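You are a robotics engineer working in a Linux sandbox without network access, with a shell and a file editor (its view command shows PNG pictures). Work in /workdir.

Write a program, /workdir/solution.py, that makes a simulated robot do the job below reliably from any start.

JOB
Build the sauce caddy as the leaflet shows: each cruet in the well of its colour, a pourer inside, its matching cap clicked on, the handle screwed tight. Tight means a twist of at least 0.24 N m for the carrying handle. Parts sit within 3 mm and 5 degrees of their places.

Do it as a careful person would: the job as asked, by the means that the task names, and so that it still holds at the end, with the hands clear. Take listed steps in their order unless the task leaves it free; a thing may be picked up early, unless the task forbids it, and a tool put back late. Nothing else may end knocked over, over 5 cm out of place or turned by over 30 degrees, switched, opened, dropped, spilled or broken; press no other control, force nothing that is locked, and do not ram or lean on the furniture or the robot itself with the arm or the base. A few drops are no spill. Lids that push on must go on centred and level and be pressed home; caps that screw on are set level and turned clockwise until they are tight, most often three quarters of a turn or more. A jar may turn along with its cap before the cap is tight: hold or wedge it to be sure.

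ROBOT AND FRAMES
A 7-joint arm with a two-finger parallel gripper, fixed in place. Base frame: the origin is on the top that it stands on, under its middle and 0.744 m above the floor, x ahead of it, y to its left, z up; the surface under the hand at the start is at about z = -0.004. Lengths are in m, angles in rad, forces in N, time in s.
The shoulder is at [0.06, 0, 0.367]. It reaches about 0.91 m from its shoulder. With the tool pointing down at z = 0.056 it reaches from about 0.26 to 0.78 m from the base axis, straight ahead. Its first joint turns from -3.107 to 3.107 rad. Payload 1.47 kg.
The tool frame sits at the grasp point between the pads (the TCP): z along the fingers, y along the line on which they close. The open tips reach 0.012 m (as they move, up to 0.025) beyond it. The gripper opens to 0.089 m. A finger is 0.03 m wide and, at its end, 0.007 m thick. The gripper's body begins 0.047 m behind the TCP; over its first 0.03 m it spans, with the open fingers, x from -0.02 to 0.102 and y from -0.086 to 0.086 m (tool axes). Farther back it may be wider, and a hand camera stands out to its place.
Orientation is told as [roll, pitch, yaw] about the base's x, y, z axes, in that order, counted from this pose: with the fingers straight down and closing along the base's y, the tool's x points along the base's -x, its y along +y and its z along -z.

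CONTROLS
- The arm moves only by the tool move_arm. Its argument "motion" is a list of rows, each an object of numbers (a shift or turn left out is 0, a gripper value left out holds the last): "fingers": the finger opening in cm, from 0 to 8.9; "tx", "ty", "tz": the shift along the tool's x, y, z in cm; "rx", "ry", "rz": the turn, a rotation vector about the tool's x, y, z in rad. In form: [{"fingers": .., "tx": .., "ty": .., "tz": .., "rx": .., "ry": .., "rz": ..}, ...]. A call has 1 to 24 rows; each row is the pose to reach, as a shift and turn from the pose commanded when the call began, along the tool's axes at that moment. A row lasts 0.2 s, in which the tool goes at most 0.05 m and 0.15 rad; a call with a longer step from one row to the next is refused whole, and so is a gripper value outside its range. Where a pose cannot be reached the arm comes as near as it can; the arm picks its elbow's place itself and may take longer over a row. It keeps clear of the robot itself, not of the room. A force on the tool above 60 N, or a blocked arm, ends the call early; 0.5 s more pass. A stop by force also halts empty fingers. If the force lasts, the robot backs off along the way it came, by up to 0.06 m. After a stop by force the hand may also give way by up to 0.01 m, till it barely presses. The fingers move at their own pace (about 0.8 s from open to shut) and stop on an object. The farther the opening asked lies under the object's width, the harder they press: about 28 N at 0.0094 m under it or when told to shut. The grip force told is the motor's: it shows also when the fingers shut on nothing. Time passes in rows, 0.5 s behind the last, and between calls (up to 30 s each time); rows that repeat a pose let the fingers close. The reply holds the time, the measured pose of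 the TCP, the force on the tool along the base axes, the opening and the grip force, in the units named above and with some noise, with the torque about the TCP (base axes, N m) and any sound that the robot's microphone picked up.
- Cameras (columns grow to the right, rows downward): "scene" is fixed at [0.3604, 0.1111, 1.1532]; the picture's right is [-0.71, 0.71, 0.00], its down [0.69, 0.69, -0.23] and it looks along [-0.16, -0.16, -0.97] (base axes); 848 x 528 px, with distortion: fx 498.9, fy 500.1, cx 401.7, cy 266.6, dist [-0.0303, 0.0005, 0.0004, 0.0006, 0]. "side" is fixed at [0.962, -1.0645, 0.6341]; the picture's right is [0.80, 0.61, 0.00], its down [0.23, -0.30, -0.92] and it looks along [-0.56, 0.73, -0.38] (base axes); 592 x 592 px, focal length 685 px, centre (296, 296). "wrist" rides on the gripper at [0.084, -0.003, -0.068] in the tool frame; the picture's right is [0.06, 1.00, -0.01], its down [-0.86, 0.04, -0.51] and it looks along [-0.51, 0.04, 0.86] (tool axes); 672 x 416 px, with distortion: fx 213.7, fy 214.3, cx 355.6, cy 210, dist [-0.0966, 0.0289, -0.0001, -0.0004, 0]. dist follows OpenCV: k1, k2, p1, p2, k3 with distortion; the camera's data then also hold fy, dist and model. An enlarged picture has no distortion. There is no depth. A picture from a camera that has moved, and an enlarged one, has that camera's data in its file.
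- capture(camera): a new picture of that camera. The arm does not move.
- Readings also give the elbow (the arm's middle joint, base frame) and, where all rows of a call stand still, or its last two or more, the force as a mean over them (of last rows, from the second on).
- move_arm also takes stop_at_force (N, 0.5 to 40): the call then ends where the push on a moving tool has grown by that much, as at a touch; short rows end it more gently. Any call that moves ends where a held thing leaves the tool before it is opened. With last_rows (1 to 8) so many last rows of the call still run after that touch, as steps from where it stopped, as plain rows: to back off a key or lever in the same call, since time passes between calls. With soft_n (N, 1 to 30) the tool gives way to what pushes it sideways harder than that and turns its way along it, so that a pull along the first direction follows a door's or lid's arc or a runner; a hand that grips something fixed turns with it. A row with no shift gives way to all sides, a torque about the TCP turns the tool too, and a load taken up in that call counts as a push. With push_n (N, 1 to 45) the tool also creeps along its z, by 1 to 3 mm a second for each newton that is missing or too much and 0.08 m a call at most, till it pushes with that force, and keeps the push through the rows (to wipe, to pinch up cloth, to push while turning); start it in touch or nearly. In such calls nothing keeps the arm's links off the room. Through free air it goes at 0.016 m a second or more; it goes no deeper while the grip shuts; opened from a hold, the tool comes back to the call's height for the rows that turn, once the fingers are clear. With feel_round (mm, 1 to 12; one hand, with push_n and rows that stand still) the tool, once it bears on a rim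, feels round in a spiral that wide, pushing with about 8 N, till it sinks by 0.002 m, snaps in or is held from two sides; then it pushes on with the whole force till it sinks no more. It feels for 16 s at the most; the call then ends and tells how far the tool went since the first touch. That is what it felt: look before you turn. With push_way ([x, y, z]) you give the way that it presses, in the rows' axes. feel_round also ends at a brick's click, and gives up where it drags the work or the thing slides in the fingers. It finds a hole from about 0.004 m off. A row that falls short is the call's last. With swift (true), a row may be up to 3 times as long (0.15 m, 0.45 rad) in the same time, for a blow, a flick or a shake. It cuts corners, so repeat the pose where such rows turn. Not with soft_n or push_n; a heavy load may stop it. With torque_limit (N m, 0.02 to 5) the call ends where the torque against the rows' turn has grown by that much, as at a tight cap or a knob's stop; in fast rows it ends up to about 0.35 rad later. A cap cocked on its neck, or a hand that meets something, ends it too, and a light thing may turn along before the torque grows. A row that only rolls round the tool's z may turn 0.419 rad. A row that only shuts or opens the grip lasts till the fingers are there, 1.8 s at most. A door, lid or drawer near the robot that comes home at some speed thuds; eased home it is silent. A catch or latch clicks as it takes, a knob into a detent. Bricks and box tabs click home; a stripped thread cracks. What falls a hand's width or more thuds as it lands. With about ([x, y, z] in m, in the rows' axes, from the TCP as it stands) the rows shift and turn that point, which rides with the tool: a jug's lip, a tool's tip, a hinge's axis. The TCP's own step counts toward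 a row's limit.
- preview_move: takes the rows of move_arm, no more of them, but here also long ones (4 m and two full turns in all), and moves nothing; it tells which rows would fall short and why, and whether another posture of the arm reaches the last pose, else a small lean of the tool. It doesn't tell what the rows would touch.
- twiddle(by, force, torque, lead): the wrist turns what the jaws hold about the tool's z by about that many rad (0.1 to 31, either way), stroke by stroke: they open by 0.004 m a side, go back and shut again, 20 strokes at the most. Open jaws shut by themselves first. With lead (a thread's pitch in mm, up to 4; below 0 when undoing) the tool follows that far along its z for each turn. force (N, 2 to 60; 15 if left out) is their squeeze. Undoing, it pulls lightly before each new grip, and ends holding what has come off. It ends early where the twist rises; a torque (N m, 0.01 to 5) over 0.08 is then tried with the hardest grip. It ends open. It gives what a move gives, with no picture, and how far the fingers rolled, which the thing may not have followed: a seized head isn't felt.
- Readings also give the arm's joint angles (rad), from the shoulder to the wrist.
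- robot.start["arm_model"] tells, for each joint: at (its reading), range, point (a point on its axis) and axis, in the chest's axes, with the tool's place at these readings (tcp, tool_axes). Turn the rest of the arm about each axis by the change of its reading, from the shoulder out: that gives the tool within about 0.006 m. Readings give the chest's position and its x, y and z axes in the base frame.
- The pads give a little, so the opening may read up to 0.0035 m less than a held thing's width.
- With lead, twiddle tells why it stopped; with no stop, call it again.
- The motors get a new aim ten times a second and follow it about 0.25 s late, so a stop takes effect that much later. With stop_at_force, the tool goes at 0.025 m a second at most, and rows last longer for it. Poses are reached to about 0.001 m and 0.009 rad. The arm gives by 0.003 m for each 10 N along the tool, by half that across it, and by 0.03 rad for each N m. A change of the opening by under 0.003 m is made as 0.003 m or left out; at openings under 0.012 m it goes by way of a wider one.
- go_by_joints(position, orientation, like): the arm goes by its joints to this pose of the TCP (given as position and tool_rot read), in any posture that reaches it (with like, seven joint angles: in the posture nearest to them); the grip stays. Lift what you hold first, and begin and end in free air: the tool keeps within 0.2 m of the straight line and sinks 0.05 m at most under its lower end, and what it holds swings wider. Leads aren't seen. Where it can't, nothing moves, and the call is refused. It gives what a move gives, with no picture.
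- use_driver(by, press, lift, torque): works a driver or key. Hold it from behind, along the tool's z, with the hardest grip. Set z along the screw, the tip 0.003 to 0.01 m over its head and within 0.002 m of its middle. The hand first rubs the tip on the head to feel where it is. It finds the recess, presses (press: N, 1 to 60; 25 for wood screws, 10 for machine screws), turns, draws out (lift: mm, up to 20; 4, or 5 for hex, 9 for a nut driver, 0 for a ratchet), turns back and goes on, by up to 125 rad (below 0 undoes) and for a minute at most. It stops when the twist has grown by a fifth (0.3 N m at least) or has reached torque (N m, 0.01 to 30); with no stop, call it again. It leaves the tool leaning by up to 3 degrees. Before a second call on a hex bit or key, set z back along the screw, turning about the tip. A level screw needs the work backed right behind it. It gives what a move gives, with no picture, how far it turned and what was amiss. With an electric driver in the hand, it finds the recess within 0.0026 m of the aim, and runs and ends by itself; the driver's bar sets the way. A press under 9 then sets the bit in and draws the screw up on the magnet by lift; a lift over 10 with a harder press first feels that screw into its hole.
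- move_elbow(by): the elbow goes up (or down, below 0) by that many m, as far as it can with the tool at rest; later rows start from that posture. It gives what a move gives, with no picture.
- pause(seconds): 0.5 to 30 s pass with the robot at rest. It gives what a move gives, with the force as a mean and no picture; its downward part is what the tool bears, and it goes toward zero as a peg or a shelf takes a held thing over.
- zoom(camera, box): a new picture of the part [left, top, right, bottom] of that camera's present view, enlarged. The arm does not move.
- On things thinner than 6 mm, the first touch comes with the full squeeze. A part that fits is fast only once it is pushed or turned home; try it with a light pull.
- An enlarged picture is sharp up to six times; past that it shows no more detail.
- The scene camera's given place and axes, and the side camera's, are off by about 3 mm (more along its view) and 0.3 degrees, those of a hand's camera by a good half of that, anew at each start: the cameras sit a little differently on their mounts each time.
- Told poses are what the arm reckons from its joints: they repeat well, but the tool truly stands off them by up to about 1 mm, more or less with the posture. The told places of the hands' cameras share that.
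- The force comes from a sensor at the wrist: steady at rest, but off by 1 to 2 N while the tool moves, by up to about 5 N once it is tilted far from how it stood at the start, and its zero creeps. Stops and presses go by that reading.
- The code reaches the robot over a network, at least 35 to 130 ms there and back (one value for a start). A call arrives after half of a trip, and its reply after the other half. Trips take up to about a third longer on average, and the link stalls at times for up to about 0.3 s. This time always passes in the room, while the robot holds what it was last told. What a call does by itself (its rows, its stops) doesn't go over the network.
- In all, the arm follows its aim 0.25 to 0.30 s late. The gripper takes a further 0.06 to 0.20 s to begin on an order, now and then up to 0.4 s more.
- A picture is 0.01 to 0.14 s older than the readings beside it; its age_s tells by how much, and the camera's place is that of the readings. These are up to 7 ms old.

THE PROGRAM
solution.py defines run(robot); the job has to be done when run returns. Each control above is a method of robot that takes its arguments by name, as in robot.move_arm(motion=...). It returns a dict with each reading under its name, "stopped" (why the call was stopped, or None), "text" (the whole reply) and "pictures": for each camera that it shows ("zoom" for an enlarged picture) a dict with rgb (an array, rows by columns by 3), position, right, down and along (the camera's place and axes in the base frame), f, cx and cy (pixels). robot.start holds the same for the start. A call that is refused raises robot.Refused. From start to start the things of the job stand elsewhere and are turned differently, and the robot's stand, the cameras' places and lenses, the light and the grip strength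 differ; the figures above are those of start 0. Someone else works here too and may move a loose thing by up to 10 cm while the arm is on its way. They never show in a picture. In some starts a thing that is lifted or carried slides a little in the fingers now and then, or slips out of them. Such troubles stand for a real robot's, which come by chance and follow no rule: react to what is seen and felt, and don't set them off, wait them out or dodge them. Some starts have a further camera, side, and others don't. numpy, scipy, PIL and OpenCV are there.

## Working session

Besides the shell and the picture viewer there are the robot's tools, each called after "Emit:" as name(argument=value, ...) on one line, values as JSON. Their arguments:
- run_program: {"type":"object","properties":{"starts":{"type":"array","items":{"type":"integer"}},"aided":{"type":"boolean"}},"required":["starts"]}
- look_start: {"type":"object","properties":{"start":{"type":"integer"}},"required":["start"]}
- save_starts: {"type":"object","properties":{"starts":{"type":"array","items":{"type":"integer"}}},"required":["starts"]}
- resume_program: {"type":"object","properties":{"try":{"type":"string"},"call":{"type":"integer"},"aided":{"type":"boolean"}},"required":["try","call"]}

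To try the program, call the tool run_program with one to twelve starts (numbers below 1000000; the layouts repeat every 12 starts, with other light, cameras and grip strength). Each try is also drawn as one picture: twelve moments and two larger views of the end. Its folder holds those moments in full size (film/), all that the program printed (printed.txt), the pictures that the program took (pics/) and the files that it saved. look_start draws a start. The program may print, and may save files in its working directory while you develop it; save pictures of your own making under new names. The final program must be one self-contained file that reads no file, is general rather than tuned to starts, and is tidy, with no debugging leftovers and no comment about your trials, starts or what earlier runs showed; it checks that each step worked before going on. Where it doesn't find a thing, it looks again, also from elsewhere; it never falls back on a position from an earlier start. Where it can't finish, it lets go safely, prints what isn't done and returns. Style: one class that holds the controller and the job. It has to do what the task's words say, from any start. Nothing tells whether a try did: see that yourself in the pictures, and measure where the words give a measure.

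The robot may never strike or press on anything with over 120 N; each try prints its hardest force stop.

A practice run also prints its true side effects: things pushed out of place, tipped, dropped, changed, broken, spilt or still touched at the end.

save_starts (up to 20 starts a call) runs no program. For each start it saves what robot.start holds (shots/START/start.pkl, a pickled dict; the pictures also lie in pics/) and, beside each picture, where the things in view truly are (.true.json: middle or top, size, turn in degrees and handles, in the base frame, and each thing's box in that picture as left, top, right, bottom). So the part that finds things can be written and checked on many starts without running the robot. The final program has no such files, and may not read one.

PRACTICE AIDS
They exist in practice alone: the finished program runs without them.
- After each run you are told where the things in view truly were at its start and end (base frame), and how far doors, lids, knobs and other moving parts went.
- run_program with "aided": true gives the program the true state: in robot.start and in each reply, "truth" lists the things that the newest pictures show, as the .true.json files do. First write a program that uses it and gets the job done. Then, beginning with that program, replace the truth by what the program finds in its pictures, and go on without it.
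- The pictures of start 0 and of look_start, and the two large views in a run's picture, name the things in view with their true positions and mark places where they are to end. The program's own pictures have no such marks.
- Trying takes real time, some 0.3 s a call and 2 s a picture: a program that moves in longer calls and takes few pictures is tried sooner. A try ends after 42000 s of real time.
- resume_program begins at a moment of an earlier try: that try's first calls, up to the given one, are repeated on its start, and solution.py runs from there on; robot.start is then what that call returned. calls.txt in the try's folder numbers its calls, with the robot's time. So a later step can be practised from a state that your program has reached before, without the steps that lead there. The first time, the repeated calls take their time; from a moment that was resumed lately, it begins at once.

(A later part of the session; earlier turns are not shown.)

Emit:
run_program(starts=[7201,7206,7208,31400,31401,31402,31403,31404,31405,31406])

```text
start 7201: the program ran to its end; ended at 1095 s after 746 calls; force stops 0; side effects: none; picture: runs/029_start7201/film.png
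truly, at the start (base frame, m): round caddy base middle [0.363, 0.091, 0.032], turned -50.0 degrees; steel sleeve middle [0.495, -0.138, 0.007], turned -134.0 degrees; five-ring guard middle [0.621, -0.059, 0.001], turned -60.0 degrees; white cruet middle [0.321, 0.263, 0.034], turned 177.0 degrees; pourer middle [0.56, 0.109, 0.008], turned -112.0 degrees; black cruet middle [0.245, 0.322, 0.034], turned -141.0 degrees; pourer middle [0.389, -0.217, 0.008], turned 71.0 degrees; yellow cruet middle [0.041, 0.329, 0.034], turned -116.0 degrees; pourer middle [0.162, 0.481, 0.008], turned 76.0 degrees; red cruet middle [0.248, -0.118, 0.034], turned 139.0 degrees; pourer middle [0.128, 0.388, 0.008], turned 47.0 degrees; green cruet middle [0.234, 0.189, 0.034], turned -74.0 degrees; pourer middle [0.385, 0.261, 0.008], turned -135.0 degrees; carrying handle middle [0.523, -0.346, 0.01], turned 122.0 degrees; white cruet cap middle [0.456, 0.208, 0.01], turned 5.0 degrees; black cruet cap middle [0.32, -0.1, 0.01], turned -34.0 degrees
truly, at the end (base frame, m): round caddy base middle [0.363, 0.091, 0.032], turned -50.0 degrees; steel sleeve middle [0.363, 0.092, 0.026], turned -146.0 degrees; five-ring guard middle [0.356, 0.091, 0.049], turned 93.0 degrees; white cruet middle [0.412, 0.131, 0.053], turned 153.0 degrees; pourer middle [0.349, 0.03, 0.099], turned -116.0 degrees; black cruet middle [0.338, 0.15, 0.053], turned -61.0 degrees; pourer middle [0.299, 0.087, 0.099], turned -80.0 degrees; yellow cruet middle [0.299, 0.087, 0.053], turned 51.0 degrees; pourer middle [0.412, 0.131, 0.099], turned 131.0 degrees; red cruet middle [0.348, 0.03, 0.053], turned 23.0 degrees; pourer middle [0.338, 0.15, 0.099], turned -123.0 degrees; green cruet middle [0.417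, 0.057, 0.053], turned 76.0 degrees; pourer middle [0.418, 0.057, 0.099], turned 4.0 degrees; carrying handle middle [0.363, 0.091, 0.106], turned 177.0 degrees; white cruet cap middle [0.412, 0.131, 0.103], turned -59.0 degrees; black cruet cap middle [0.338, 0.15, 0.103], turned -87.0 degrees
Trying again: the hand did not get where it was sent.
The caddy is built.

start 7206: the program ran to its end; ended at 1074 s after 717 calls; force stops 0; side effects: none; picture: runs/029_start7206/film.png
truly, at the start (base frame, m): round caddy base middle [0.305, -0.252, 0.03], turned -104.0 degrees; steel sleeve middle [0.39, -0.388, 0.006], turned -179.0 degrees; five-ring guard middle [0.391, -0.528, 0.001], turned 27.0 degrees; white cruet middle [0.32, -0.074, 0.032], turned -45.0 degrees; pourer middle [0.138, -0.23, 0.007], turned -56.0 degrees; black cruet middle [0.404, 0.182, 0.032], turned 98.0 degrees; pourer middle [0.459, -0.279, 0.007], turned -100.0 degrees; yellow cruet middle [0.321, -0.005, 0.032], turned 96.0 degrees; pourer middle [0.234, 0.126, 0.007], turned 84.0 degrees; red cruet middle [0.426, -0.192, 0.032], turned -161.0 degrees; pourer middle [0.086, -0.466, 0.007], turned 122.0 degrees; green cruet middle [0.391, 0.009, 0.032], turned -80.0 degrees; pourer middle [0.328, -0.389, 0.007], turned 110.0 degrees; carrying handle middle [0.039, -0.583, 0.009], turned 105.0 degrees; white cruet cap middle [0.454, -0.021, 0.009], turned 98.0 degrees; black cruet cap middle [0.433, -0.406, 0.009], turned -65.0 degrees
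truly, at the end (base frame, m): round caddy base middle [0.306, -0.251, 0.03], turned -104.0 degrees; steel sleeve middle [0.305, -0.252, 0.024], turned -122.0 degrees; five-ring guard middle [0.3, -0.253, 0.046], turned 113.0 degrees; white cruet middle [0.364, -0.266, 0.05], turned -122.0 degrees; pourer middle [0.266, -0.205, 0.094], turned 107.0 degrees; black cruet middle [0.338, -0.201, 0.05], turned 30.0 degrees; pourer middle [0.251, -0.276, 0.094], turned -120.0 degrees; yellow cruet middle [0.266, -0.205, 0.05], turned -34.0 degrees; pourer middle [0.364, -0.266, 0.094], turned 69.0 degrees; red cruet middle [0.25, -0.275, 0.05], turned -171.0 degrees; pourer middle [0.338, -0.201, 0.094], turned -116.0 degrees; green cruet middle [0.309, -0.312, 0.05], turned 148.0 degrees; pourer middle [0.31, -0.312, 0.094], turned 125.0 degrees; carrying handle middle [0.306, -0.251, 0.1], turned -49.0 degrees; white cruet cap middle [0.364, -0.266, 0.098], turned -95.0 degrees; black cruet cap middle [0.338, -0.201, 0.098], turned -63.0 degrees
Trying again: the cruet is not where it was.
Trying again: the hand did not get where it was sent.
The caddy is built.

start 7208: the program ran to its end; ended at 1349 s after 855 calls; force stops 0; side effects: none; picture: runs/029_start7208/film.png
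truly, at the start (base frame, m): round caddy base middle [0.261, -0.309, 0.025], turned 111.0 degrees; steel sleeve middle [0.502, -0.052, 0.002], turned 81.0 degrees; five-ring guard middle [0.376, -0.554, -0.002], turned -99.0 degrees; white cruet middle [0.403, -0.115, 0.026], turned -167.0 degrees; pourer middle [0.045, -0.588, 0.004], turned 43.0 degrees; black cruet middle [0.347, -0.117, 0.026], turned 119.0 degrees; pourer middle [0.233, -0.599, 0.004], turned -43.0 degrees; yellow cruet middle [0.242, -0.064, 0.026], turned -107.0 degrees; pourer middle [0.27, 0.015, 0.004], turned 81.0 degrees; red cruet middle [0.082, -0.201, 0.026], turned 26.0 degrees; pourer middle [0.376, 0.033, 0.004], turned 33.0 degrees; green cruet middle [0.342, -0.031, 0.026], turned -49.0 degrees; pourer middle [0.096, -0.262, 0.004], turned -128.0 degrees; carrying handle middle [0.017, -0.485, 0.005], turned -42.0 degrees; white cruet cap middle [0.076, -0.383, 0.006], turned -147.0 degrees; black cruet cap middle [0.116, -0.641, 0.006], turned -7.0 degrees
truly, at the end (base frame, m): round caddy base middle [0.261, -0.309, 0.025], turned 111.0 degrees; steel sleeve middle [0.26, -0.308, 0.019], turned -70.0 degrees; five-ring guard middle [0.256, -0.31, 0.039], turned 110.0 degrees; white cruet middle [0.21, -0.329, 0.043], turned 81.0 degrees; pourer middle [0.261, -0.371, 0.085], turned -61.0 degrees; black cruet middle [0.262, -0.366, 0.045], turned 168.0 degrees; pourer middle [0.291, -0.264, 0.083], turned 28.0 degrees; yellow cruet middle [0.314, -0.324, 0.043], turned -175.0 degrees; pourer middle [0.314, -0.324, 0.083], turned 62.0 degrees; red cruet middle [0.292, -0.263, 0.043], turned 130.0 degrees; pourer middle [0.21, -0.328, 0.083], turned -17.0 degrees;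 green cruet middle [0.227, -0.267, 0.043], turned -93.0 degrees; pourer middle [0.227, -0.267, 0.083], turned -43.0 degrees; carrying handle middle [0.261, -0.309, 0.089], turned 25.0 degrees; white cruet cap middle [0.076, -0.383, 0.006], turned -147.0 degrees; black cruet cap middle [0.261, -0.371, 0.088], turned 81.0 degrees
Trying again: the pourer slipped out of the fingers.
Trying again: the cap is not in its seat.
Stopped: the cap was not found. Not done: black cap, white cap

start 31400: the program ran to its end; ended at 930 s after 628 calls; force stops 0; side effects: none; picture: runs/029_start31400/film.png
truly, at the start (base frame, m): round caddy base middle [0.261, -0.309, 0.025], turned 111.0 degrees; steel sleeve middle [0.502, -0.052, 0.002], turned 81.0 degrees; five-ring guard middle [0.376, -0.554, -0.002], turned -99.0 degrees; white cruet middle [0.404, -0.115, 0.026], turned -167.0 degrees; pourer middle [0.045, -0.588, 0.004], turned 43.0 degrees; black cruet middle [0.347, -0.117, 0.026], turned 119.0 degrees; pourer middle [0.234, -0.599, 0.004], turned -43.0 degrees; yellow cruet middle [0.242, -0.064, 0.026], turned -107.0 degrees; pourer middle [0.27, 0.015, 0.004], turned 81.0 degrees; red cruet middle [0.082, -0.2, 0.026], turned 26.0 degrees; pourer middle [0.376, 0.033, 0.004], turned 33.0 degrees; green cruet middle [0.342, -0.03, 0.026], turned -49.0 degrees; pourer middle [0.096, -0.262, 0.004], turned -128.0 degrees; carrying handle middle [0.017, -0.485, 0.005], turned -42.0 degrees; white cruet cap middle [0.076, -0.383, 0.006], turned -147.0 degrees; black cruet cap middle [0.116, -0.641, 0.006], turned -7.0 degrees
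truly, at the end (base frame, m): round caddy base middle [0.26, -0.31, 0.025], turned 112.0 degrees; steel sleeve middle [0.259, -0.31, 0.019], turned -88.0 degrees; five-ring guard middle [0.26, -0.315, 0.039], turned -176.0 degrees; white cruet middle [0.209, -0.332, 0.043], turned 69.0 degrees; pourer middle [0.263, -0.364, 0.083], turned -42.0 degrees; black cruet middle [0.263, -0.364, 0.043], turned -12.0 degrees; pourer middle [0.288, -0.265, 0.083], turned 40.0 degrees; yellow cruet middle [0.313, -0.324, 0.043], turned -164.0 degrees; pourer middle [0.313, -0.325, 0.083], turned 112.0 degrees; red cruet middle [0.288, -0.265, 0.043], turned 138.0 degrees; green cruet middle [0.224, -0.269, 0.043], turned -82.0 degrees; pourer middle [0.225, -0.269, 0.083], turned -98.0 degrees; carrying handle middle [0.26, -0.31, 0.089], turned 20.0 degrees; white cruet cap middle [0.209, -0.332, 0.087], turned -159.0 degrees; black cruet cap middle [0.263, -0.364, 0.087], turned 139.0 degrees; yellow cruet cap middle [0.313, -0.324, 0.087], turned -127.0 degrees
The caddy is built.

start 31401: the program ran to its end; ended at 665 s after 356 calls; force stops 0; side effects: none; picture: runs/029_start31401/film.png
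truly, at the start (base frame, m): round caddy base middle [0.31, 0.123, 0.038], turned -32.0 degrees; steel sleeve middle [0.158, 0.064, 0.012], turned 101.0 degrees; five-ring guard middle [0.534, -0.042, 0.007], turned -32.0 degrees; white cruet middle [0.27, 0.349, 0.039], turned -29.0 degrees; pourer middle [0.497, -0.255, 0.014], turned 154.0 degrees; black cruet middle [0.178, 0.16, 0.039], turned 105.0 degrees; pourer middle [-0.044, 0.376, 0.014], turned -70.0 degrees; yellow cruet middle [0.17, 0.38, 0.039], turned -46.0 degrees; pourer middle [0.4, -0.171, 0.014], turned -14.0 degrees; red cruet middle [0.214, -0.171, 0.039], turned 69.0 degrees; pourer middle [0.161, 0.433, 0.014], turned 152.0 degrees; green cruet middle [0.157, 0.266, 0.039], turned -118.0 degrees; pourer middle [0.437, 0.204, 0.014], turned -41.0 degrees; carrying handle middle [0.23, -0.055, 0.016], turned -31.0 degrees; white cruet cap middle [0.493, -0.172, 0.016], turned -72.0 degrees; black cruet cap middle [0.211, 0.232, 0.016], turned -75.0 degrees
truly, at the end (base frame, m): round caddy base middle [0.31, 0.123, 0.038], turned -32.0 degrees; steel sleeve middle [0.293, 0.092, 0.028], turned 143.0 degrees; five-ring guard middle [0.534, -0.042, 0.007], turned -32.0 degrees; white cruet middle [0.27, 0.349, 0.039], turned -29.0 degrees; pourer middle [0.497, -0.255, 0.014], turned 154.0 degrees; black cruet middle [0.178, 0.16, 0.039], turned 105.0 degrees; pourer middle [-0.044, 0.376, 0.014], turned -70.0 degrees; yellow cruet middle [0.17, 0.38, 0.039], turned -46.0 degrees; pourer middle [0.4, -0.171, 0.014], turned -14.0 degrees; red cruet middle [0.214, -0.171, 0.039], turned 69.0 degrees; pourer middle [0.161, 0.433, 0.014], turned 152.0 degrees; green cruet middle [0.157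, 0.266, 0.039], turned -118.0 degrees; pourer middle [0.437, 0.204, 0.014], turned -41.0 degrees; carrying handle middle [0.23, -0.055, 0.016], turned -31.0 degrees; white cruet cap middle [0.493, -0.172, 0.016], turned -72.0 degrees; black cruet cap middle [0.211, 0.232, 0.016], turned -75.0 degrees
Trying again: the sleeve did not go in.
Trying again: the sleeve slipped out of the fingers.
Stopped: the sleeve was not found. Not done: the sleeve, green cruet, red cruet, yellow cruet, black cruet, white cruet, the guard, the handle, green pourer, red pourer, yellow pourer, black pourer, white pourer, green cap, red cap, yellow cap, black cap, white cap

start 31402: the program ran to its end; ended at 1148 s after 737 calls; force stops 0; side effects: none; picture: runs/029_start31402/film.png
truly, at the start (base frame, m): round caddy base middle [0.33, -0.128, 0.031], turned -9.0 degrees; steel sleeve middle [0.174, -0.241, 0.008], turned -11.0 degrees; five-ring guard middle [0.368, -0.403, 0.004], turned -99.0 degrees; white cruet middle [0.439, 0.134, 0.032], turned -22.0 degrees; pourer middle [0.175, -0.415, 0.01], turned 64.0 degrees; black cruet middle [0.33, 0.005, 0.032], turned -115.0 degrees; pourer middle [0.252, -0.006, 0.01], turned -55.0 degrees; yellow cruet middle [0.164, 0.113, 0.032], turned -11.0 degrees; pourer middle [0.283, -0.271, 0.01], turned 163.0 degrees; red cruet middle [0.403, 0.28, 0.032], turned -15.0 degrees; pourer middle [0.229, -0.433, 0.01], turned 14.0 degrees; green cruet middle [0.304, 0.069, 0.032], turned -84.0 degrees; pourer middle [0.146, -0.164, 0.01], turned -103.0 degrees; carrying handle middle [0.196, -0.321, 0.011], turned 41.0 degrees; white cruet cap middle [0.405, -0.021, 0.012], turned 91.0 degrees; black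 cruet cap middle [0.107, -0.349, 0.012], turned -118.0 degrees
truly, at the end (base frame, m): round caddy base middle [0.33, -0.128, 0.031], turned -9.0 degrees; steel sleeve middle [0.331, -0.128, 0.025], turned -56.0 degrees; five-ring guard middle [0.336, -0.127, 0.045], turned -82.0 degrees; white cruet middle [0.339, -0.074, 0.049], turned -133.0 degrees; pourer middle [0.339, -0.074, 0.089], turned -27.0 degrees; black cruet middle [0.282, -0.103, 0.049], turned 141.0 degrees; pourer middle [0.384, -0.119, 0.089], turned 135.0 degrees; yellow cruet middle [0.292, -0.167, 0.049], turned -161.0 degrees; pourer middle [0.356, -0.177, 0.089], turned -176.0 degrees; red cruet middle [0.355, -0.177, 0.049], turned -35.0 degrees; pourer middle [0.282, -0.102, 0.089], turned -2.0 degrees; green cruet middle [0.384, -0.119, 0.049], turned 1.0 degrees; pourer middle [0.292, -0.167, 0.089], turned 172.0 degrees; carrying handle middle [0.33, -0.128, 0.095], turned 2.0 degrees; white cruet cap middle [0.339, -0.074, 0.093], turned 148.0 degrees; black cruet cap middle [0.282, -0.103, 0.093], turned -121.0 degrees
Trying again: the sleeve is not where it was.
The caddy is built.

start 31403: the program ran to its end; ended at 1033 s after 680 calls; force stops 0; side effects: none; picture: runs/029_start31403/film.png
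truly, at the start (base frame, m): round caddy base middle [0.422, 0.032, 0.026], turned -60.0 degrees; steel sleeve middle [0.463, -0.155, 0.004], turned -23.0 degrees; five-ring guard middle [0.634, -0.071, -0.001], turned -43.0 degrees; white cruet middle [0.368, 0.213, 0.027], turned -11.0 degrees; pourer middle [0.404, -0.152, 0.005], turned 106.0 degrees; black cruet middle [0.095, 0.273, 0.027], turned 61.0 degrees; pourer middle [0.429, -0.285, 0.005], turned 12.0 degrees; yellow cruet middle [0.203, 0.04, 0.027], turned -118.0 degrees; pourer middle [0.626, -0.267, 0.005], turned -47.0 degrees; red cruet middle [0.258, -0.093, 0.027], turned -46.0 degrees; pourer middle [0.227, 0.287, 0.005], turned -65.0 degrees; green cruet middle [0.274, 0.172, 0.027], turned -74.0 degrees; pourer middle [0.251, 0.226, 0.005], turned 23.0 degrees; carrying handle middle [0.372, -0.373, 0.007], turned -30.0 degrees; white cruet cap middle [0.539, -0.205, 0.007], turned -77.0 degrees; black cruet cap middle [0.31, -0.276, 0.007], turned -9.0 degrees
truly, at the end (base frame, m): round caddy base middle [0.419, 0.034, 0.026], turned -60.0 degrees; steel sleeve middle [0.419, 0.034, 0.02], turned -7.0 degrees; five-ring guard middle [0.418, 0.039, 0.04], turned 11.0 degrees; white cruet middle [0.465, 0.061, 0.044], turned 39.0 degrees; pourer middle [0.459, -0.003, 0.083], turned 42.0 degrees; black cruet middle [0.408, 0.087, 0.044], turned 79.0 degrees; pourer middle [0.408, 0.087, 0.083], turned 28.0 degrees; yellow cruet middle [0.366, 0.039, 0.044], turned 6.0 degrees; pourer middle [0.465, 0.061, 0.083], turned 136.0 degrees; red cruet middle [0.398, -0.015, 0.044], turned -161.0 degrees; pourer middle [0.366, 0.039, 0.083], turned -85.0 degrees; green cruet middle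 [0.459, -0.003, 0.044], turned 168.0 degrees; pourer middle [0.398, -0.015, 0.083], turned 21.0 degrees; carrying handle middle [0.419, 0.034, 0.089], turned -150.0 degrees; white cruet cap middle [0.465, 0.061, 0.087], turned -166.0 degrees; black cruet cap middle [0.408, 0.087, 0.087], turned 70.0 degrees
The caddy is built.

start 31404: the program ran to its end; ended at 1081 s after 719 calls; force stops 0; side effects: none; picture: runs/029_start31404/film.png
truly, at the start (base frame, m): round caddy base middle [0.284, 0.102, 0.036], turned -37.0 degrees; steel sleeve middle [0.2, -0.094, 0.01], turned 53.0 degrees; five-ring guard middle [0.554, -0.08, 0.005], turned -34.0 degrees; white cruet middle [0.433, 0.156, 0.037], turned -173.0 degrees; pourer middle [0.457, -0.282, 0.012], turned 0.0 degrees; black cruet middle [0.194, 0.233, 0.037], turned 27.0 degrees; pourer middle [0.339, -0.179, 0.012], turned 40.0 degrees; yellow cruet middle [0.366, -0.124, 0.037], turned -26.0 degrees; pourer middle [0.144, 0.356, 0.012], turned -15.0 degrees; red cruet middle [0.186, 0.404, 0.037], turned 67.0 degrees; pourer middle [0.238, 0.312, 0.012], turned -26.0 degrees; green cruet middle [0.077, 0.302, 0.037], turned 16.0 degrees; pourer middle [0.207, -0.292, 0.012], turned 141.0 degrees; carrying handle middle [0.407, -0.05, 0.014], turned 32.0 degrees; white cruet cap middle [0.416, -0.19, 0.014], turned -23.0 degrees; black cruet cap middle [0.077, 0.4, 0.014], turned -94.0 degrees
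truly, at the end (base frame, m): round caddy base middle [0.284, 0.101, 0.036], turned -38.0 degrees; steel sleeve middle [0.284, 0.101, 0.03], turned 7.0 degrees; five-ring guard middle [0.278, 0.1, 0.052], turned 106.0 degrees; white cruet middle [0.322, 0.152, 0.057], turned 66.0 degrees; pourer middle [0.322, 0.152, 0.103], turned -45.0 degrees; black cruet middle [0.248, 0.152, 0.057], turned 150.0 degrees; pourer middle [0.283, 0.039, 0.103], turned -94.0 degrees; yellow cruet middle [0.225, 0.084, 0.057], turned -121.0 degrees; red cruet middle [0.282, 0.039, 0.057], turned -160.0 degrees; pourer middle [0.343, 0.082, 0.103], turned 107.0 degrees; green cruet middle [0.344, 0.081, 0.057], turned -56.0 degrees; pourer middle [0.248, 0.151, 0.103], turned -155.0 degrees; carrying handle middle [0.284, 0.101, 0.11], turned 29.0 degrees; white cruet cap middle [0.322, 0.152, 0.107], turned 1.0 degrees; black cruet cap middle [0.248, 0.152, 0.107], turned 12.0 degrees; yellow cruet cap middle [0.225, 0.084, 0.107], turned 21.0 degrees
The caddy is built.

start 31405: the program ran to its end; ended at 1501 s after 810 calls; force stops 0; side effects: none; picture: runs/029_start31405/film.png
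truly, at the start (base frame, m): round caddy base middle [0.363, 0.091, 0.032], turned -50.0 degrees; steel sleeve middle [0.495, -0.138, 0.007], turned -134.0 degrees; five-ring guard middle [0.621, -0.059, 0.001], turned -60.0 degrees; white cruet middle [0.321, 0.263, 0.034], turned 177.0 degrees; pourer middle [0.56, 0.109, 0.008], turned -112.0 degrees; black cruet middle [0.245, 0.322, 0.034], turned -141.0 degrees; pourer middle [0.389, -0.217, 0.008], turned 71.0 degrees; yellow cruet middle [0.041, 0.329, 0.034], turned -116.0 degrees; pourer middle [0.162, 0.481, 0.008], turned 76.0 degrees; red cruet middle [0.248, -0.118, 0.034], turned 139.0 degrees; pourer middle [0.128, 0.388, 0.008], turned 47.0 degrees; green cruet middle [0.234, 0.189, 0.034], turned -74.0 degrees; pourer middle [0.385, 0.261, 0.008], turned -135.0 degrees; carrying handle middle [0.523, -0.346, 0.01], turned 122.0 degrees; white cruet cap middle [0.456, 0.208, 0.01], turned 5.0 degrees; black cruet cap middle [0.32, -0.1, 0.01], turned -34.0 degrees
truly, at the end (base frame, m): round caddy base middle [0.362, 0.091, 0.032], turned -51.0 degrees; steel sleeve middle [0.362, 0.091, 0.026], turned 39.0 degrees; five-ring guard middle [0.367, 0.096, 0.049], turned -50.0 degrees; white cruet middle [0.411, 0.131, 0.053], turned 134.0 degrees; pourer middle [0.346, 0.03, 0.099], turned -91.0 degrees; black cruet middle [0.34, 0.151, 0.053], turned -138.0 degrees; pourer middle [0.3, 0.087, 0.099], turned -80.0 degrees; yellow cruet middle [0.3, 0.088, 0.053], turned -156.0 degrees; pourer middle [0.411, 0.131, 0.099], turned 120.0 degrees; red cruet middle [0.347, 0.031, 0.053], turned 12.0 degrees; pourer middle [0.34, 0.151, 0.099], turned -127.0 degrees; green cruet middle [0.413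, 0.057, 0.053], turned -103.0 degrees; pourer middle [0.413, 0.058, 0.099], turned -144.0 degrees; carrying handle middle [0.362, 0.091, 0.106], turned 146.0 degrees; white cruet cap middle [0.456, 0.208, 0.01], turned 5.0 degrees; black cruet cap middle [0.32, -0.1, 0.01], turned -34.0 degrees
Trying again: the cap slipped out of the fingers.
Trying again: the cap did not go in.
Trying again: the cap did not go in.
Trying again: the cap did not go in.
Trying again: the cap did not go in.
Trying again: the cap did not go in.
Trying again: the cap did not go in.
Trying again: the cap did not go in.
Trying again: the cap did not go in.
Trying again: the cap did not go in.
Trying again: the cap did not go in.
Trying again: the cap did not go in.
Trying again: the cap did not go in.
Trying again: the cap did not go in.
Trying again: the cap did not go in.
Trying again: the cap did not go in.
Stopped: the cap could not be put in. Not done: green cap, red cap, yellow cap, black cap, white cap

start 31406: the program ran to its end; ended at 1017 s after 672 calls; force stops 0; side effects: none; picture: runs/029_start31406/film.png
truly, at the start (base frame, m): round caddy base middle [0.311, -0.114, 0.036], turned -99.0 degrees; steel sleeve middle [0.435, -0.227, 0.012], turned -29.0 degrees; five-ring guard middle [0.472, -0.394, 0.007], turned -62.0 degrees; white cruet middle [0.328, 0.039, 0.037], turned -116.0 degrees; pourer middle [0.135, -0.48, 0.013], turned -58.0 degrees; black cruet middle [0.399, 0.235, 0.037], turned 7.0 degrees; pourer middle [0.349, 0.101, 0.013], turned -21.0 degrees; yellow cruet middle [0.425, 0.03, 0.037], turned 143.0 degrees; pourer middle [0.236, -0.453, 0.013], turned 144.0 degrees; red cruet middle [0.417, 0.094, 0.037],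 turned -34.0 degrees; pourer middle [0.195, -0.26, 0.013], turned -170.0 degrees; green cruet middle [0.227, 0.01, 0.037], turned -36.0 degrees; pourer middle [0.25, 0.196, 0.013], turned 74.0 degrees; carrying handle middle [0.25, -0.396, 0.015], turned -30.0 degrees; white cruet cap middle [0.008, -0.341, 0.015], turned -89.0 degrees; black cruet cap middle [0.111, -0.247, 0.015], turned 134.0 degrees
truly, at the end (base frame, m): round caddy base middle [0.312, -0.114, 0.036], turned -99.0 degrees; steel sleeve middle [0.312, -0.113, 0.03], turned 71.0 degrees; five-ring guard middle [0.306, -0.117, 0.05], turned 116.0 degrees; white cruet middle [0.369, -0.123, 0.054], turned 171.0 degrees; pourer middle [0.369, -0.123, 0.096], turned -53.0 degrees; black cruet middle [0.338, -0.062, 0.054], turned 105.0 degrees; yellow cruet middle [0.271, -0.073, 0.054], turned 179.0 degrees; pourer middle [0.338, -0.063, 0.096], turned 165.0 degrees; red cruet middle [0.262, -0.14, 0.054], turned 18.0 degrees; pourer middle [0.321, -0.172, 0.096], turned 150.0 degrees; green cruet middle [0.321, -0.171, 0.054], turned -123.0 degrees; pourer middle [0.271, -0.073, 0.096], turned 120.0 degrees; carrying handle middle [0.312, -0.114, 0.103], turned 93.0 degrees; white cruet cap middle [0.369, -0.123, 0.1], turned -123.0 degrees; black cruet cap middle [0.338, -0.062, 0.1], turned -91.0 degrees; yellow cruet cap middle [0.271, -0.073, 0.1], turned -5.0 degrees
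The caddy is built.
```

```bash
cd /workdir; grep -n "install cap black" runs/029_start7208/log.txt; awk '/install cap black/{f=1} f' runs/029_start7208/log.txt | cut -c1-230 | head -90
```

```text
1401:1008.9 #689 > install cap black
1008.9 #689 > install cap black
1008.9 #689  > pick cap/black@[115.6, -641.3, -10.1] P[-0.044, -0.032, 0.081, 0.299, 3.142]
1008.9 #690   POSE P[0.116, -0.641, 0.028, 1.95, 0.0] cost 1.8563 1.8563
1008.9 #691   . m7  P[0.257, -0.418, 0.169, 0.562, 0.0] g48.3 F [0.2, 0.1, 1.4] Mz 0.02 q -0.9 0.2 -0.3 2.3 0.1 0.7 0.5 ;  
1013.0 #692   . m7  P[0.194, -0.517, 0.15, 1.19, -0.0] g48.3 F [0.0, 0.0, 1.8] Mz 0.03 q -0.9 0.5 -0.4 2.0 0.3 0.7 1.0 ;  
1015.0 #693   . go_by_joints  P[0.193, -0.517, 0.15, 1.188, -0.0] g48.3 F [0.2, 0.2, 1.2] Mz 0.02 q -1.2 0.5 -0.1 2.0 0.1 0.7 1.1 ;  
1016.1 #694   . m8  P[0.116, -0.641, 0.128, 1.953, -0.005] g48.3 F [0.1, -0.4, 1.3] Mz 0.02 q -1.2 0.9 -0.3 1.4 0.3 0.9 1.8 ;  
1018.5 #695   . go_by_joints  P[0.116, -0.641, 0.128, 1.95, -0.004] g48.3 F [0.2, 0.0, 1.3] Mz 0.02 q -1.4 0.8 -0.2 1.4 0.1 0.9 1.9 ;  
1019.5 #696   confirm view153 cap 0.76 shown 1.00 d [0.5, 0.0, -0.7] yaw 0.000
1019.5 #697   . m4 {'stop_at_force': 6} P[0.116, -0.641, 0.058, 1.951, -0.005] g48.3 F [0.3, -0.1, 1.4] Mz 0.02 q -1.4 1.0 -0.1 1.4 0.2 0.8 1.9 ;  
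1023.0 #698   confirm view154 cap 0.69 shown 1.00 d [0.1, -0.1, 0.0] yaw 0.000
1023.0 #699   . m4 {'stop_at_force': 6} P[0.116, -0.641, 0.027, 1.951, 0.003] g48.3 F [0.3, 0.0, 1.4] Mz 0.03 q -1.4 1.0 -0.2 1.4 0.2 0.8 1.9 ;  
1024.9 #700   . m1  P[0.116, -0.641, 0.027, 1.951, 0.005] g29.7 F [0.2, 0.1, 1.4] Mz 0.03 q -1.4 1.0 -0.2 1.4 0.2 0.8 1.9 ;  
1026.1 #701   . m3  P[0.116, -0.641, 0.047, 1.95, 0.004] g29.7 F [0.2, 0.1, 1.0] Mz 0.02 q -1.4 1.0 -0.2 1.4 0.2 0.8 1.8 ;  
1027.3 #702   . m3  P[0.116, -0.641, 0.086, 1.951, 0.005] g29.7 F [0.4, -0.1, 0.8] Mz 0.02 q -1.3 0.9 -0.2 1.4 0.2 0.8 1.9 ;  
1028.5 #703   fit view155 cap  0.67 shown 0.67 d [0.3, -0.5, 0.9] rot [-0.009, -0.009, -0.0]
1028.5 #703   fit view155 cap  0.67 shown 0.66 d [0.2, -0.5, 0.9] rot [-0.008, -0.001, -0.0]
1028.5 #703  > insert P[-0.044, -0.032, 0.081, 0.299, 3.142] True
1028.5 #704   POSE P[0.263, -0.364, 0.108, 0.899, 0.016] cost 1.3672 1.3672
1028.5 #705   . m11  P[0.198, -0.486, 0.127, 1.364, -0.002] g29.7 F [0.5, 0.0, 1.2] Mz 0.02 q -1.3 0.4 -0.0 2.1 0.0 0.6 1.4 ;  
1031.7 #706   . m10  P[0.263, -0.364, 0.155, 0.903, 0.016] g29.7 F [0.2, 0.1, 1.1] Mz 0.02 q -1.2 0.1 0.1 2.4 -0.1 0.6 1.0 ;  
1034.3 #707   confirm view156 base 0.50 shown 0.68 d [0.2, -0.1, -0.5] yaw -0.003
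1034.3 #708   fit view157 cap  0.66 shown 0.65 d [-0.8, -1.0, -1.0] rot [-0.067, 0.023, 0.0]
1034.3 #708   fit view157 cap  0.64 shown 0.64 d [-0.8, -1.0, -1.2] rot [-0.071, 0.028, 0.0]
1034.3 #708   fit view157 pourer  0.83 shown 0.73 d [0.2, -0.8, 0.0] rot [0.0, 0.0, 0.0]
1034.3 #709   . m2  P[0.263, -0.366, 0.15, 0.894, -0.056] g29.7 F [0.2, 0.1, 1.2] Mz 0.02 q -1.2 0.2 0.1 2.4 0.0 0.6 0.9 ;  
1036.1 #710   . m1 {'stop_at_force': 6} P[0.262, -0.366, 0.138, 0.901, -0.054] g29.7 F [0.6, 0.1, 1.2] Mz 0.03 q -1.3 0.2 0.2 2.4 -0.0 0.6 0.9 ;  
1037.3 #711   . m13 {'stop_at_force': 5} P[0.262, -0.367, 0.114, 0.902, -0.054] g29.7 F [0.0, 0.2, 1.5] Mz 0.02 q -1.3 0.3 0.2 2.4 -0.0 0.5 0.9 ; STOP stopped in row 10: the force
1039.8 #711   SHORT cap [-0.1168, -0.5711, 6.1371]
1039.8 #712   . m5 {'stop_at_force': 8} P[0.262, -0.367, 0.114, 0.902, -0.056] g29.7 F [0.1, 0.3, 1.8] Mz 0.03 q -1.3 0.3 0.2 2.4 -0.0 0.5 0.9 ; STOP stopped in row 3: the force
1041.0 #712   SHORT cap [-0.1168, -1.3711, 6.2371]
1041.0 #713   . m3 {'push_n': 10, 'feel_round': 4, 'push_way': [0.055970735255755466, 6.938893903907228e-18, 0.9984324097278342]} P[0.262, -0.373, 0.11, 0.891, -0.058] g29.7 F [0.8, 2.8, 6.9] Mz 0.02 q -1.2 0.3 0.1 2.4 -0.0 0.5 0.
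1058.2 #713   FELT cap [-1.1168, -6.9711, 1.8371]
1058.2 #713  < insert True
1058.2 #714  . m1  P[0.261, -0.373, 0.11, 0.89, -0.056] g29.7 F [-0.1, 3.0, 10.5] Mz 0.04 q -1.2 0.3 0.1 2.4 -0.0 0.5 0.9 ;  
1059.0 #715  . m1  P[0.262, -0.373, 0.11, 0.89, -0.056] g29.7 F [-1.0, 4.7, 15.0] Mz 0.03 q -1.2 0.3 0.1 2.4 -0.0 0.5 0.9 ;  
1059.8 #716  . m1  P[0.262, -0.372, 0.109, 0.894, -0.053] g29.7 F [-1.2, 3.7, 16.6] Mz 0.03 q -1.2 0.3 0.1 2.4 -0.0 0.5 0.9 ;  heard: snap
1060.5 #717  . m1  P[0.26, -0.373, 0.109, 0.89, -0.054] g29.7 F [-0.6, 2.4, 7.0] Mz 0.04 q -1.2 0.3 0.1 2.4 -0.0 0.5 0.9 ;  
1061.3 #718  . m1  P[0.26, -0.373, 0.109, 0.89, -0.054] g41.6 F [0.2, 0.0, 1.3] Mz 0.03 q -1.2 0.3 0.1 2.4 -0.0 0.5 0.9 ;  
1063.2 #719  . m3  P[0.26, -0.373, 0.167, 0.891, -0.054] g41.6 F [0.3, -0.1, 1.0] Mz 0.02 q -1.2 0.1 0.1 2.4 0.0 0.7 0.8 ;  
1064.4 #720  confirm view158 base 0.54 shown 0.77 d [-0.4, 0.1, 0.4] yaw 0.003
1064.4 #721  fit view159 cap  0.19 shown 1.00 d [-0.7, -0.3, -0.5] rot [-0.005, 0.006, 0.0]
1064.4 #721  fit view159 cap  0.22 shown 1.00 d [-1.4, -2.1, 0.0] rot [-0.011, 0.002, -0.0]
1064.4 #721  fit view159 cap  0.27 shown 1.00 d [-0.4, 0.2, 12.6] rot [0.011, 0.009, 0.0]
1064.4 #721  SEATED cap 0.267 [-0.4088, 0.247, 12.5587] 0.0139
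1064.4 #721  PRINT Trying again: the cap is not in its seat.
1064.4 #721  > back_off
1064.4 #722   . m4  P[0.26, -0.373, 0.23, 0.89, -0.054] g41.6 F [0.1, 0.2, 1.3] Mz 0.03 q -1.2 0.0 0.1 2.3 0.1 0.8 0.8 ;  
1066.5 #723  confirm view160 base 0.51 shown 0.98 d [-0.0, -0.1, 0.3] yaw -0.002
1066.5 #724  fit view161 cap  0.30 shown 1.00 d [0.3, 0.9, 1.3] rot [0.02, -0.012, 0.0]
1066.5 #724  fit view161 cap  0.32 shown 1.00 d [0.7, 1.6, -0.3] rot [0.009, 0.012, -0.0]
1066.5 #724  fit view161 cap  0.31 shown 1.00 d [0.4, 1.0, 1.7] rot [0.026, -0.006, -0.0]
1066.5 #724  > search cap/black@[262.6, -363.4, 83.3]
1066.5 #725   . m13  P[0.258, -0.365, 0.24, 2.402, 0.002] g88.8 F [0.3, 0.0, 1.4] Mz 0.02 q -1.2 -0.1 0.1 2.4 0.0 0.8 2.4 ;  
1070.6 #727   . m14  P[0.259, -0.364, 0.239, 0.801, -0.004] g88.8 F [0.1, -0.1, 1.3] Mz 0.03 q -1.1 -0.1 0.0 2.4 0.0 0.8 0.8 ;  
1074.1 #729   . m14  P[0.258, -0.364, 0.24, -0.804, -0.004] g88.8 F [0.2, 0.2, 1.2] Mz 0.02 q -1.0 -0.1 -0.0 2.4 -0.0 0.8 -0.8 ;  
1077.6 #731   . m14  P[0.259, -0.364, 0.241, -2.398, -0.003] g88.8 F [0.2, 0.0, 1.3] Mz 0.03 q -0.9 -0.1 -0.1 2.4 -0.0 0.8 -2.4 ;  
1081.1 #732   fit view162 cap  0.00 shown 0.00 d [0.0, 0.0, 0.0] rot [0.0, 0.0, 0.0]
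1081.1 #732   fit view163 cap  0.88 shown 1.00 d [0.4, 0.0, 0.0] rot [0.0, 0.0, 0.0]
1081.1 #732   fit view164 cap  0.83 shown 1.00 d [0.5, 0.1, 0.0] rot [0.0, 0.0, 0.0]
1081.1 #732   fit view165 cap  0.85 shown 1.00 d [0.2, 0.2, 0.0] rot [0.0, 0.0, 0.0]
1081.1 #732   sightings cap 0.25/282[248, -409] 0.23/287[260, -412]
1081.1 #733   . m2  P[0.258, -0.364, 0.29, -2.398, -0.002] g88.8 F [0.2, 0.1, 1.3] Mz 0.03 q -0.9 -0.1 -0.1 2.3 -0.0 1.0 -2.4 ;  
1089.5 #736   . m14  P[0.26, -0.365, 0.29, -0.798, -0.0] g88.8 F [-0.2, 0.0, 1.5] Mz 0.02 q -1.0 -0.1 -0.1 2.3 -0.0 1.0 -0.8 ;  
1093.1 #739   . m14  P[0.258, -0.364, 0.289, 0.799, -0.005] g88.8 F [0.0, -0.1, 1.1] Mz 0.02 q -1.2 -0.1 0.1 2.3 0.0 1.0 0.8 ;  
1096.8 #742   . m14  P[0.258, -0.364, 0.29, 2.394, 0.002] g88.8 F [-0.1, 0.0, 1.3] Mz 0.02 q -1.2 -0.1 0.2 2.3 0.0 1.0 2.4 ;  
1100.4 #744   sightings cap 0.51/211[472, -452]t90y87 0.51/33[323, -780]t89y16 0.31/625[287, -388]t180y41 0.30/140[522, -374]t89y-145 0.26/331[287, -388]
1100.4 #745   . m6  P[0.116, -0.517, 0.331, 2.401, -0.004] g88.8 F [0.0, -0.3, 1.8] Mz 0.03 q -1.4 0.2 -0.1 1.8 0.0 1.1 2.4 ;  
1120.0 #748   . m14  P[0.117, -0.516, 0.33, 0.8, 0.004] g88.8 F [-0.1, 0.1, 1.4] Mz 0.02 q -1.5 0.2 0.1 1.8 -0.0 1.1 0.8 ;  
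1123.6 #751   . m14  P[0.116, -0.517, 0.33, -0.799, -0.002] g88.8 F [0.1, 0.1, 1.4] Mz 0.03 q -1.7 0.2 0.2 1.8 -0.0 1.1 -0.8 ;  
1127.2 #754   . m14  P[0.118, -0.517, 0.33, -2.399, -0.002] g88.8 F [-0.5, 0.0, 1.5] Mz 0.03 q -1.7 0.2 0.3 1.8 -0.1 1.1 -2.4 ;  
1130.8 #755   . go_by_joints  P[0.118, -0.518, 0.33, -2.395, -0.002] g88.8 F [-0.1, 0.0, 1.3] Mz 0.03 q -1.4 0.2 -0.0 1.8 0.0 1.1 -2.4 ;  
1132.1 #757   sightings cap 0.51/52[199, -847]t89y4 0.48/29[-412, -679]t90y104 0.47/53[537, -373]t90y-148 0.47/47[-379, -702]t90y-80 0.47/31[147, -859]t89y8 0.45/46[-403, -707]t89y-81 0.43/36[-386, -673]t90y-78 0.42/53[510, -382]
1132.1 #757   > inspect cap/black@[262.6, -363.4, 83.3] [0.5081, -0.3821, 0.0054]
1132.1 #758    POSE P[0.508, -0.382, 0.205, -1.8, 0.0] cost 5.0835 5.0835
1132.1 #759    . m5  P[0.295, -0.455, 0.273, -2.127, -0.001] g88.8 F [0.1, -0.2, 1.4] Mz 0.04 q -1.2 0.2 0.1 2.0 -0.0 1.0 -2.1 ;  
1159.6 #760    . m6  P[0.508, -0.382, 0.206, -1.801, 0.002] g88.8 F [-0.2, -0.1, 1.5] Mz 0.03 q -0.9 0.5 0.2 1.7 -0.1 0.9 -1.7 ;  
1161.7 #762    POSE P[0.449, -0.376, 0.196, -0.662, 0.3] cost 4.0757 4.0757
1161.7 #763    . m1  P[0.508, -0.382, 0.214, -1.801, 0.002] g88.8 F [-0.1, -0.1, 1.4] Mz 0.03 q -0.9 0.5 0.2 1.7 -0.1 0.9 -1.7 ;  
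1163.1 #764    . m13  P[0.45, -0.376, 0.213, -0.658, 0.3] g88.8 F [-0.2, 0.3, 1.1] Mz 0.01 q -0.9 0.3 0.1 2.1 0.3 0.5 -1.0 ;  
1166.3 #765    . m1  P[0.448, -0.376, 0.197, -0.661, 0.298] g88.8 F [-0.4, 0.1, 1.3] Mz 0.03 q -0.9 0.3 0.1 2.2 0.3 0.5 -1.0 ;  
1167.1 #767    POSE P[0.484, -0.328, 0.196, 0.498, 0.3] cost 4.468 4.468
1167.1 #768    . m16  P[0.484, -0.328, 0.196, 0.5, 0.297] g88.8 F [-0.6, 0.3, 1.6] Mz 0.05 q -0.5 0.3 -0.2 2.2 -0.3 0.4 0.8 ;  
1171.3 #770    POSE P[0.469, -0.396, 0.139, 2.037, -0.3] cost 3.1932 3.1932
1171.3 #771    . m1  P[0.484, -0.328, 0.197, 0.491, 0.299] g88.8 F [-0.3, 0.4, 1.4] Mz 0.03 q -0.5 0.3 -0.2 2.2 -0.3 0.4 0.7 ;  
1172.5 #772    . m19  P[0.469, -0.396, 0.139, 2.042, -0.297] g88.8 F [-0.2, 0.1, 1.3] Mz 0.02 q -0.7 0.5 -0.1 1.9 0.6 0.6 1.5 ;  
1177.1 #773    sightings cap 0.36/964[484, -371]t90y173 0.34/838[485, -364] 0.22/908[533, -360]t89y-131
1177.1 #773    fit view182 cap  0.23 shown 1.00 d [5.9, 0.9, 0.0] rot [-0.0, 0.0, -0.004]
1177.1 #773    fit view182 cap  0.24 shown 1.00 d [8.5, 4.3, -0.0] rot [0.0, -0.0, 0.006]
1177.1 #773    fit view182 cap  0.27 shown 1.00 d [1.8, 10.2, -0.0] rot [0.0, -0.0, -0.041]
```

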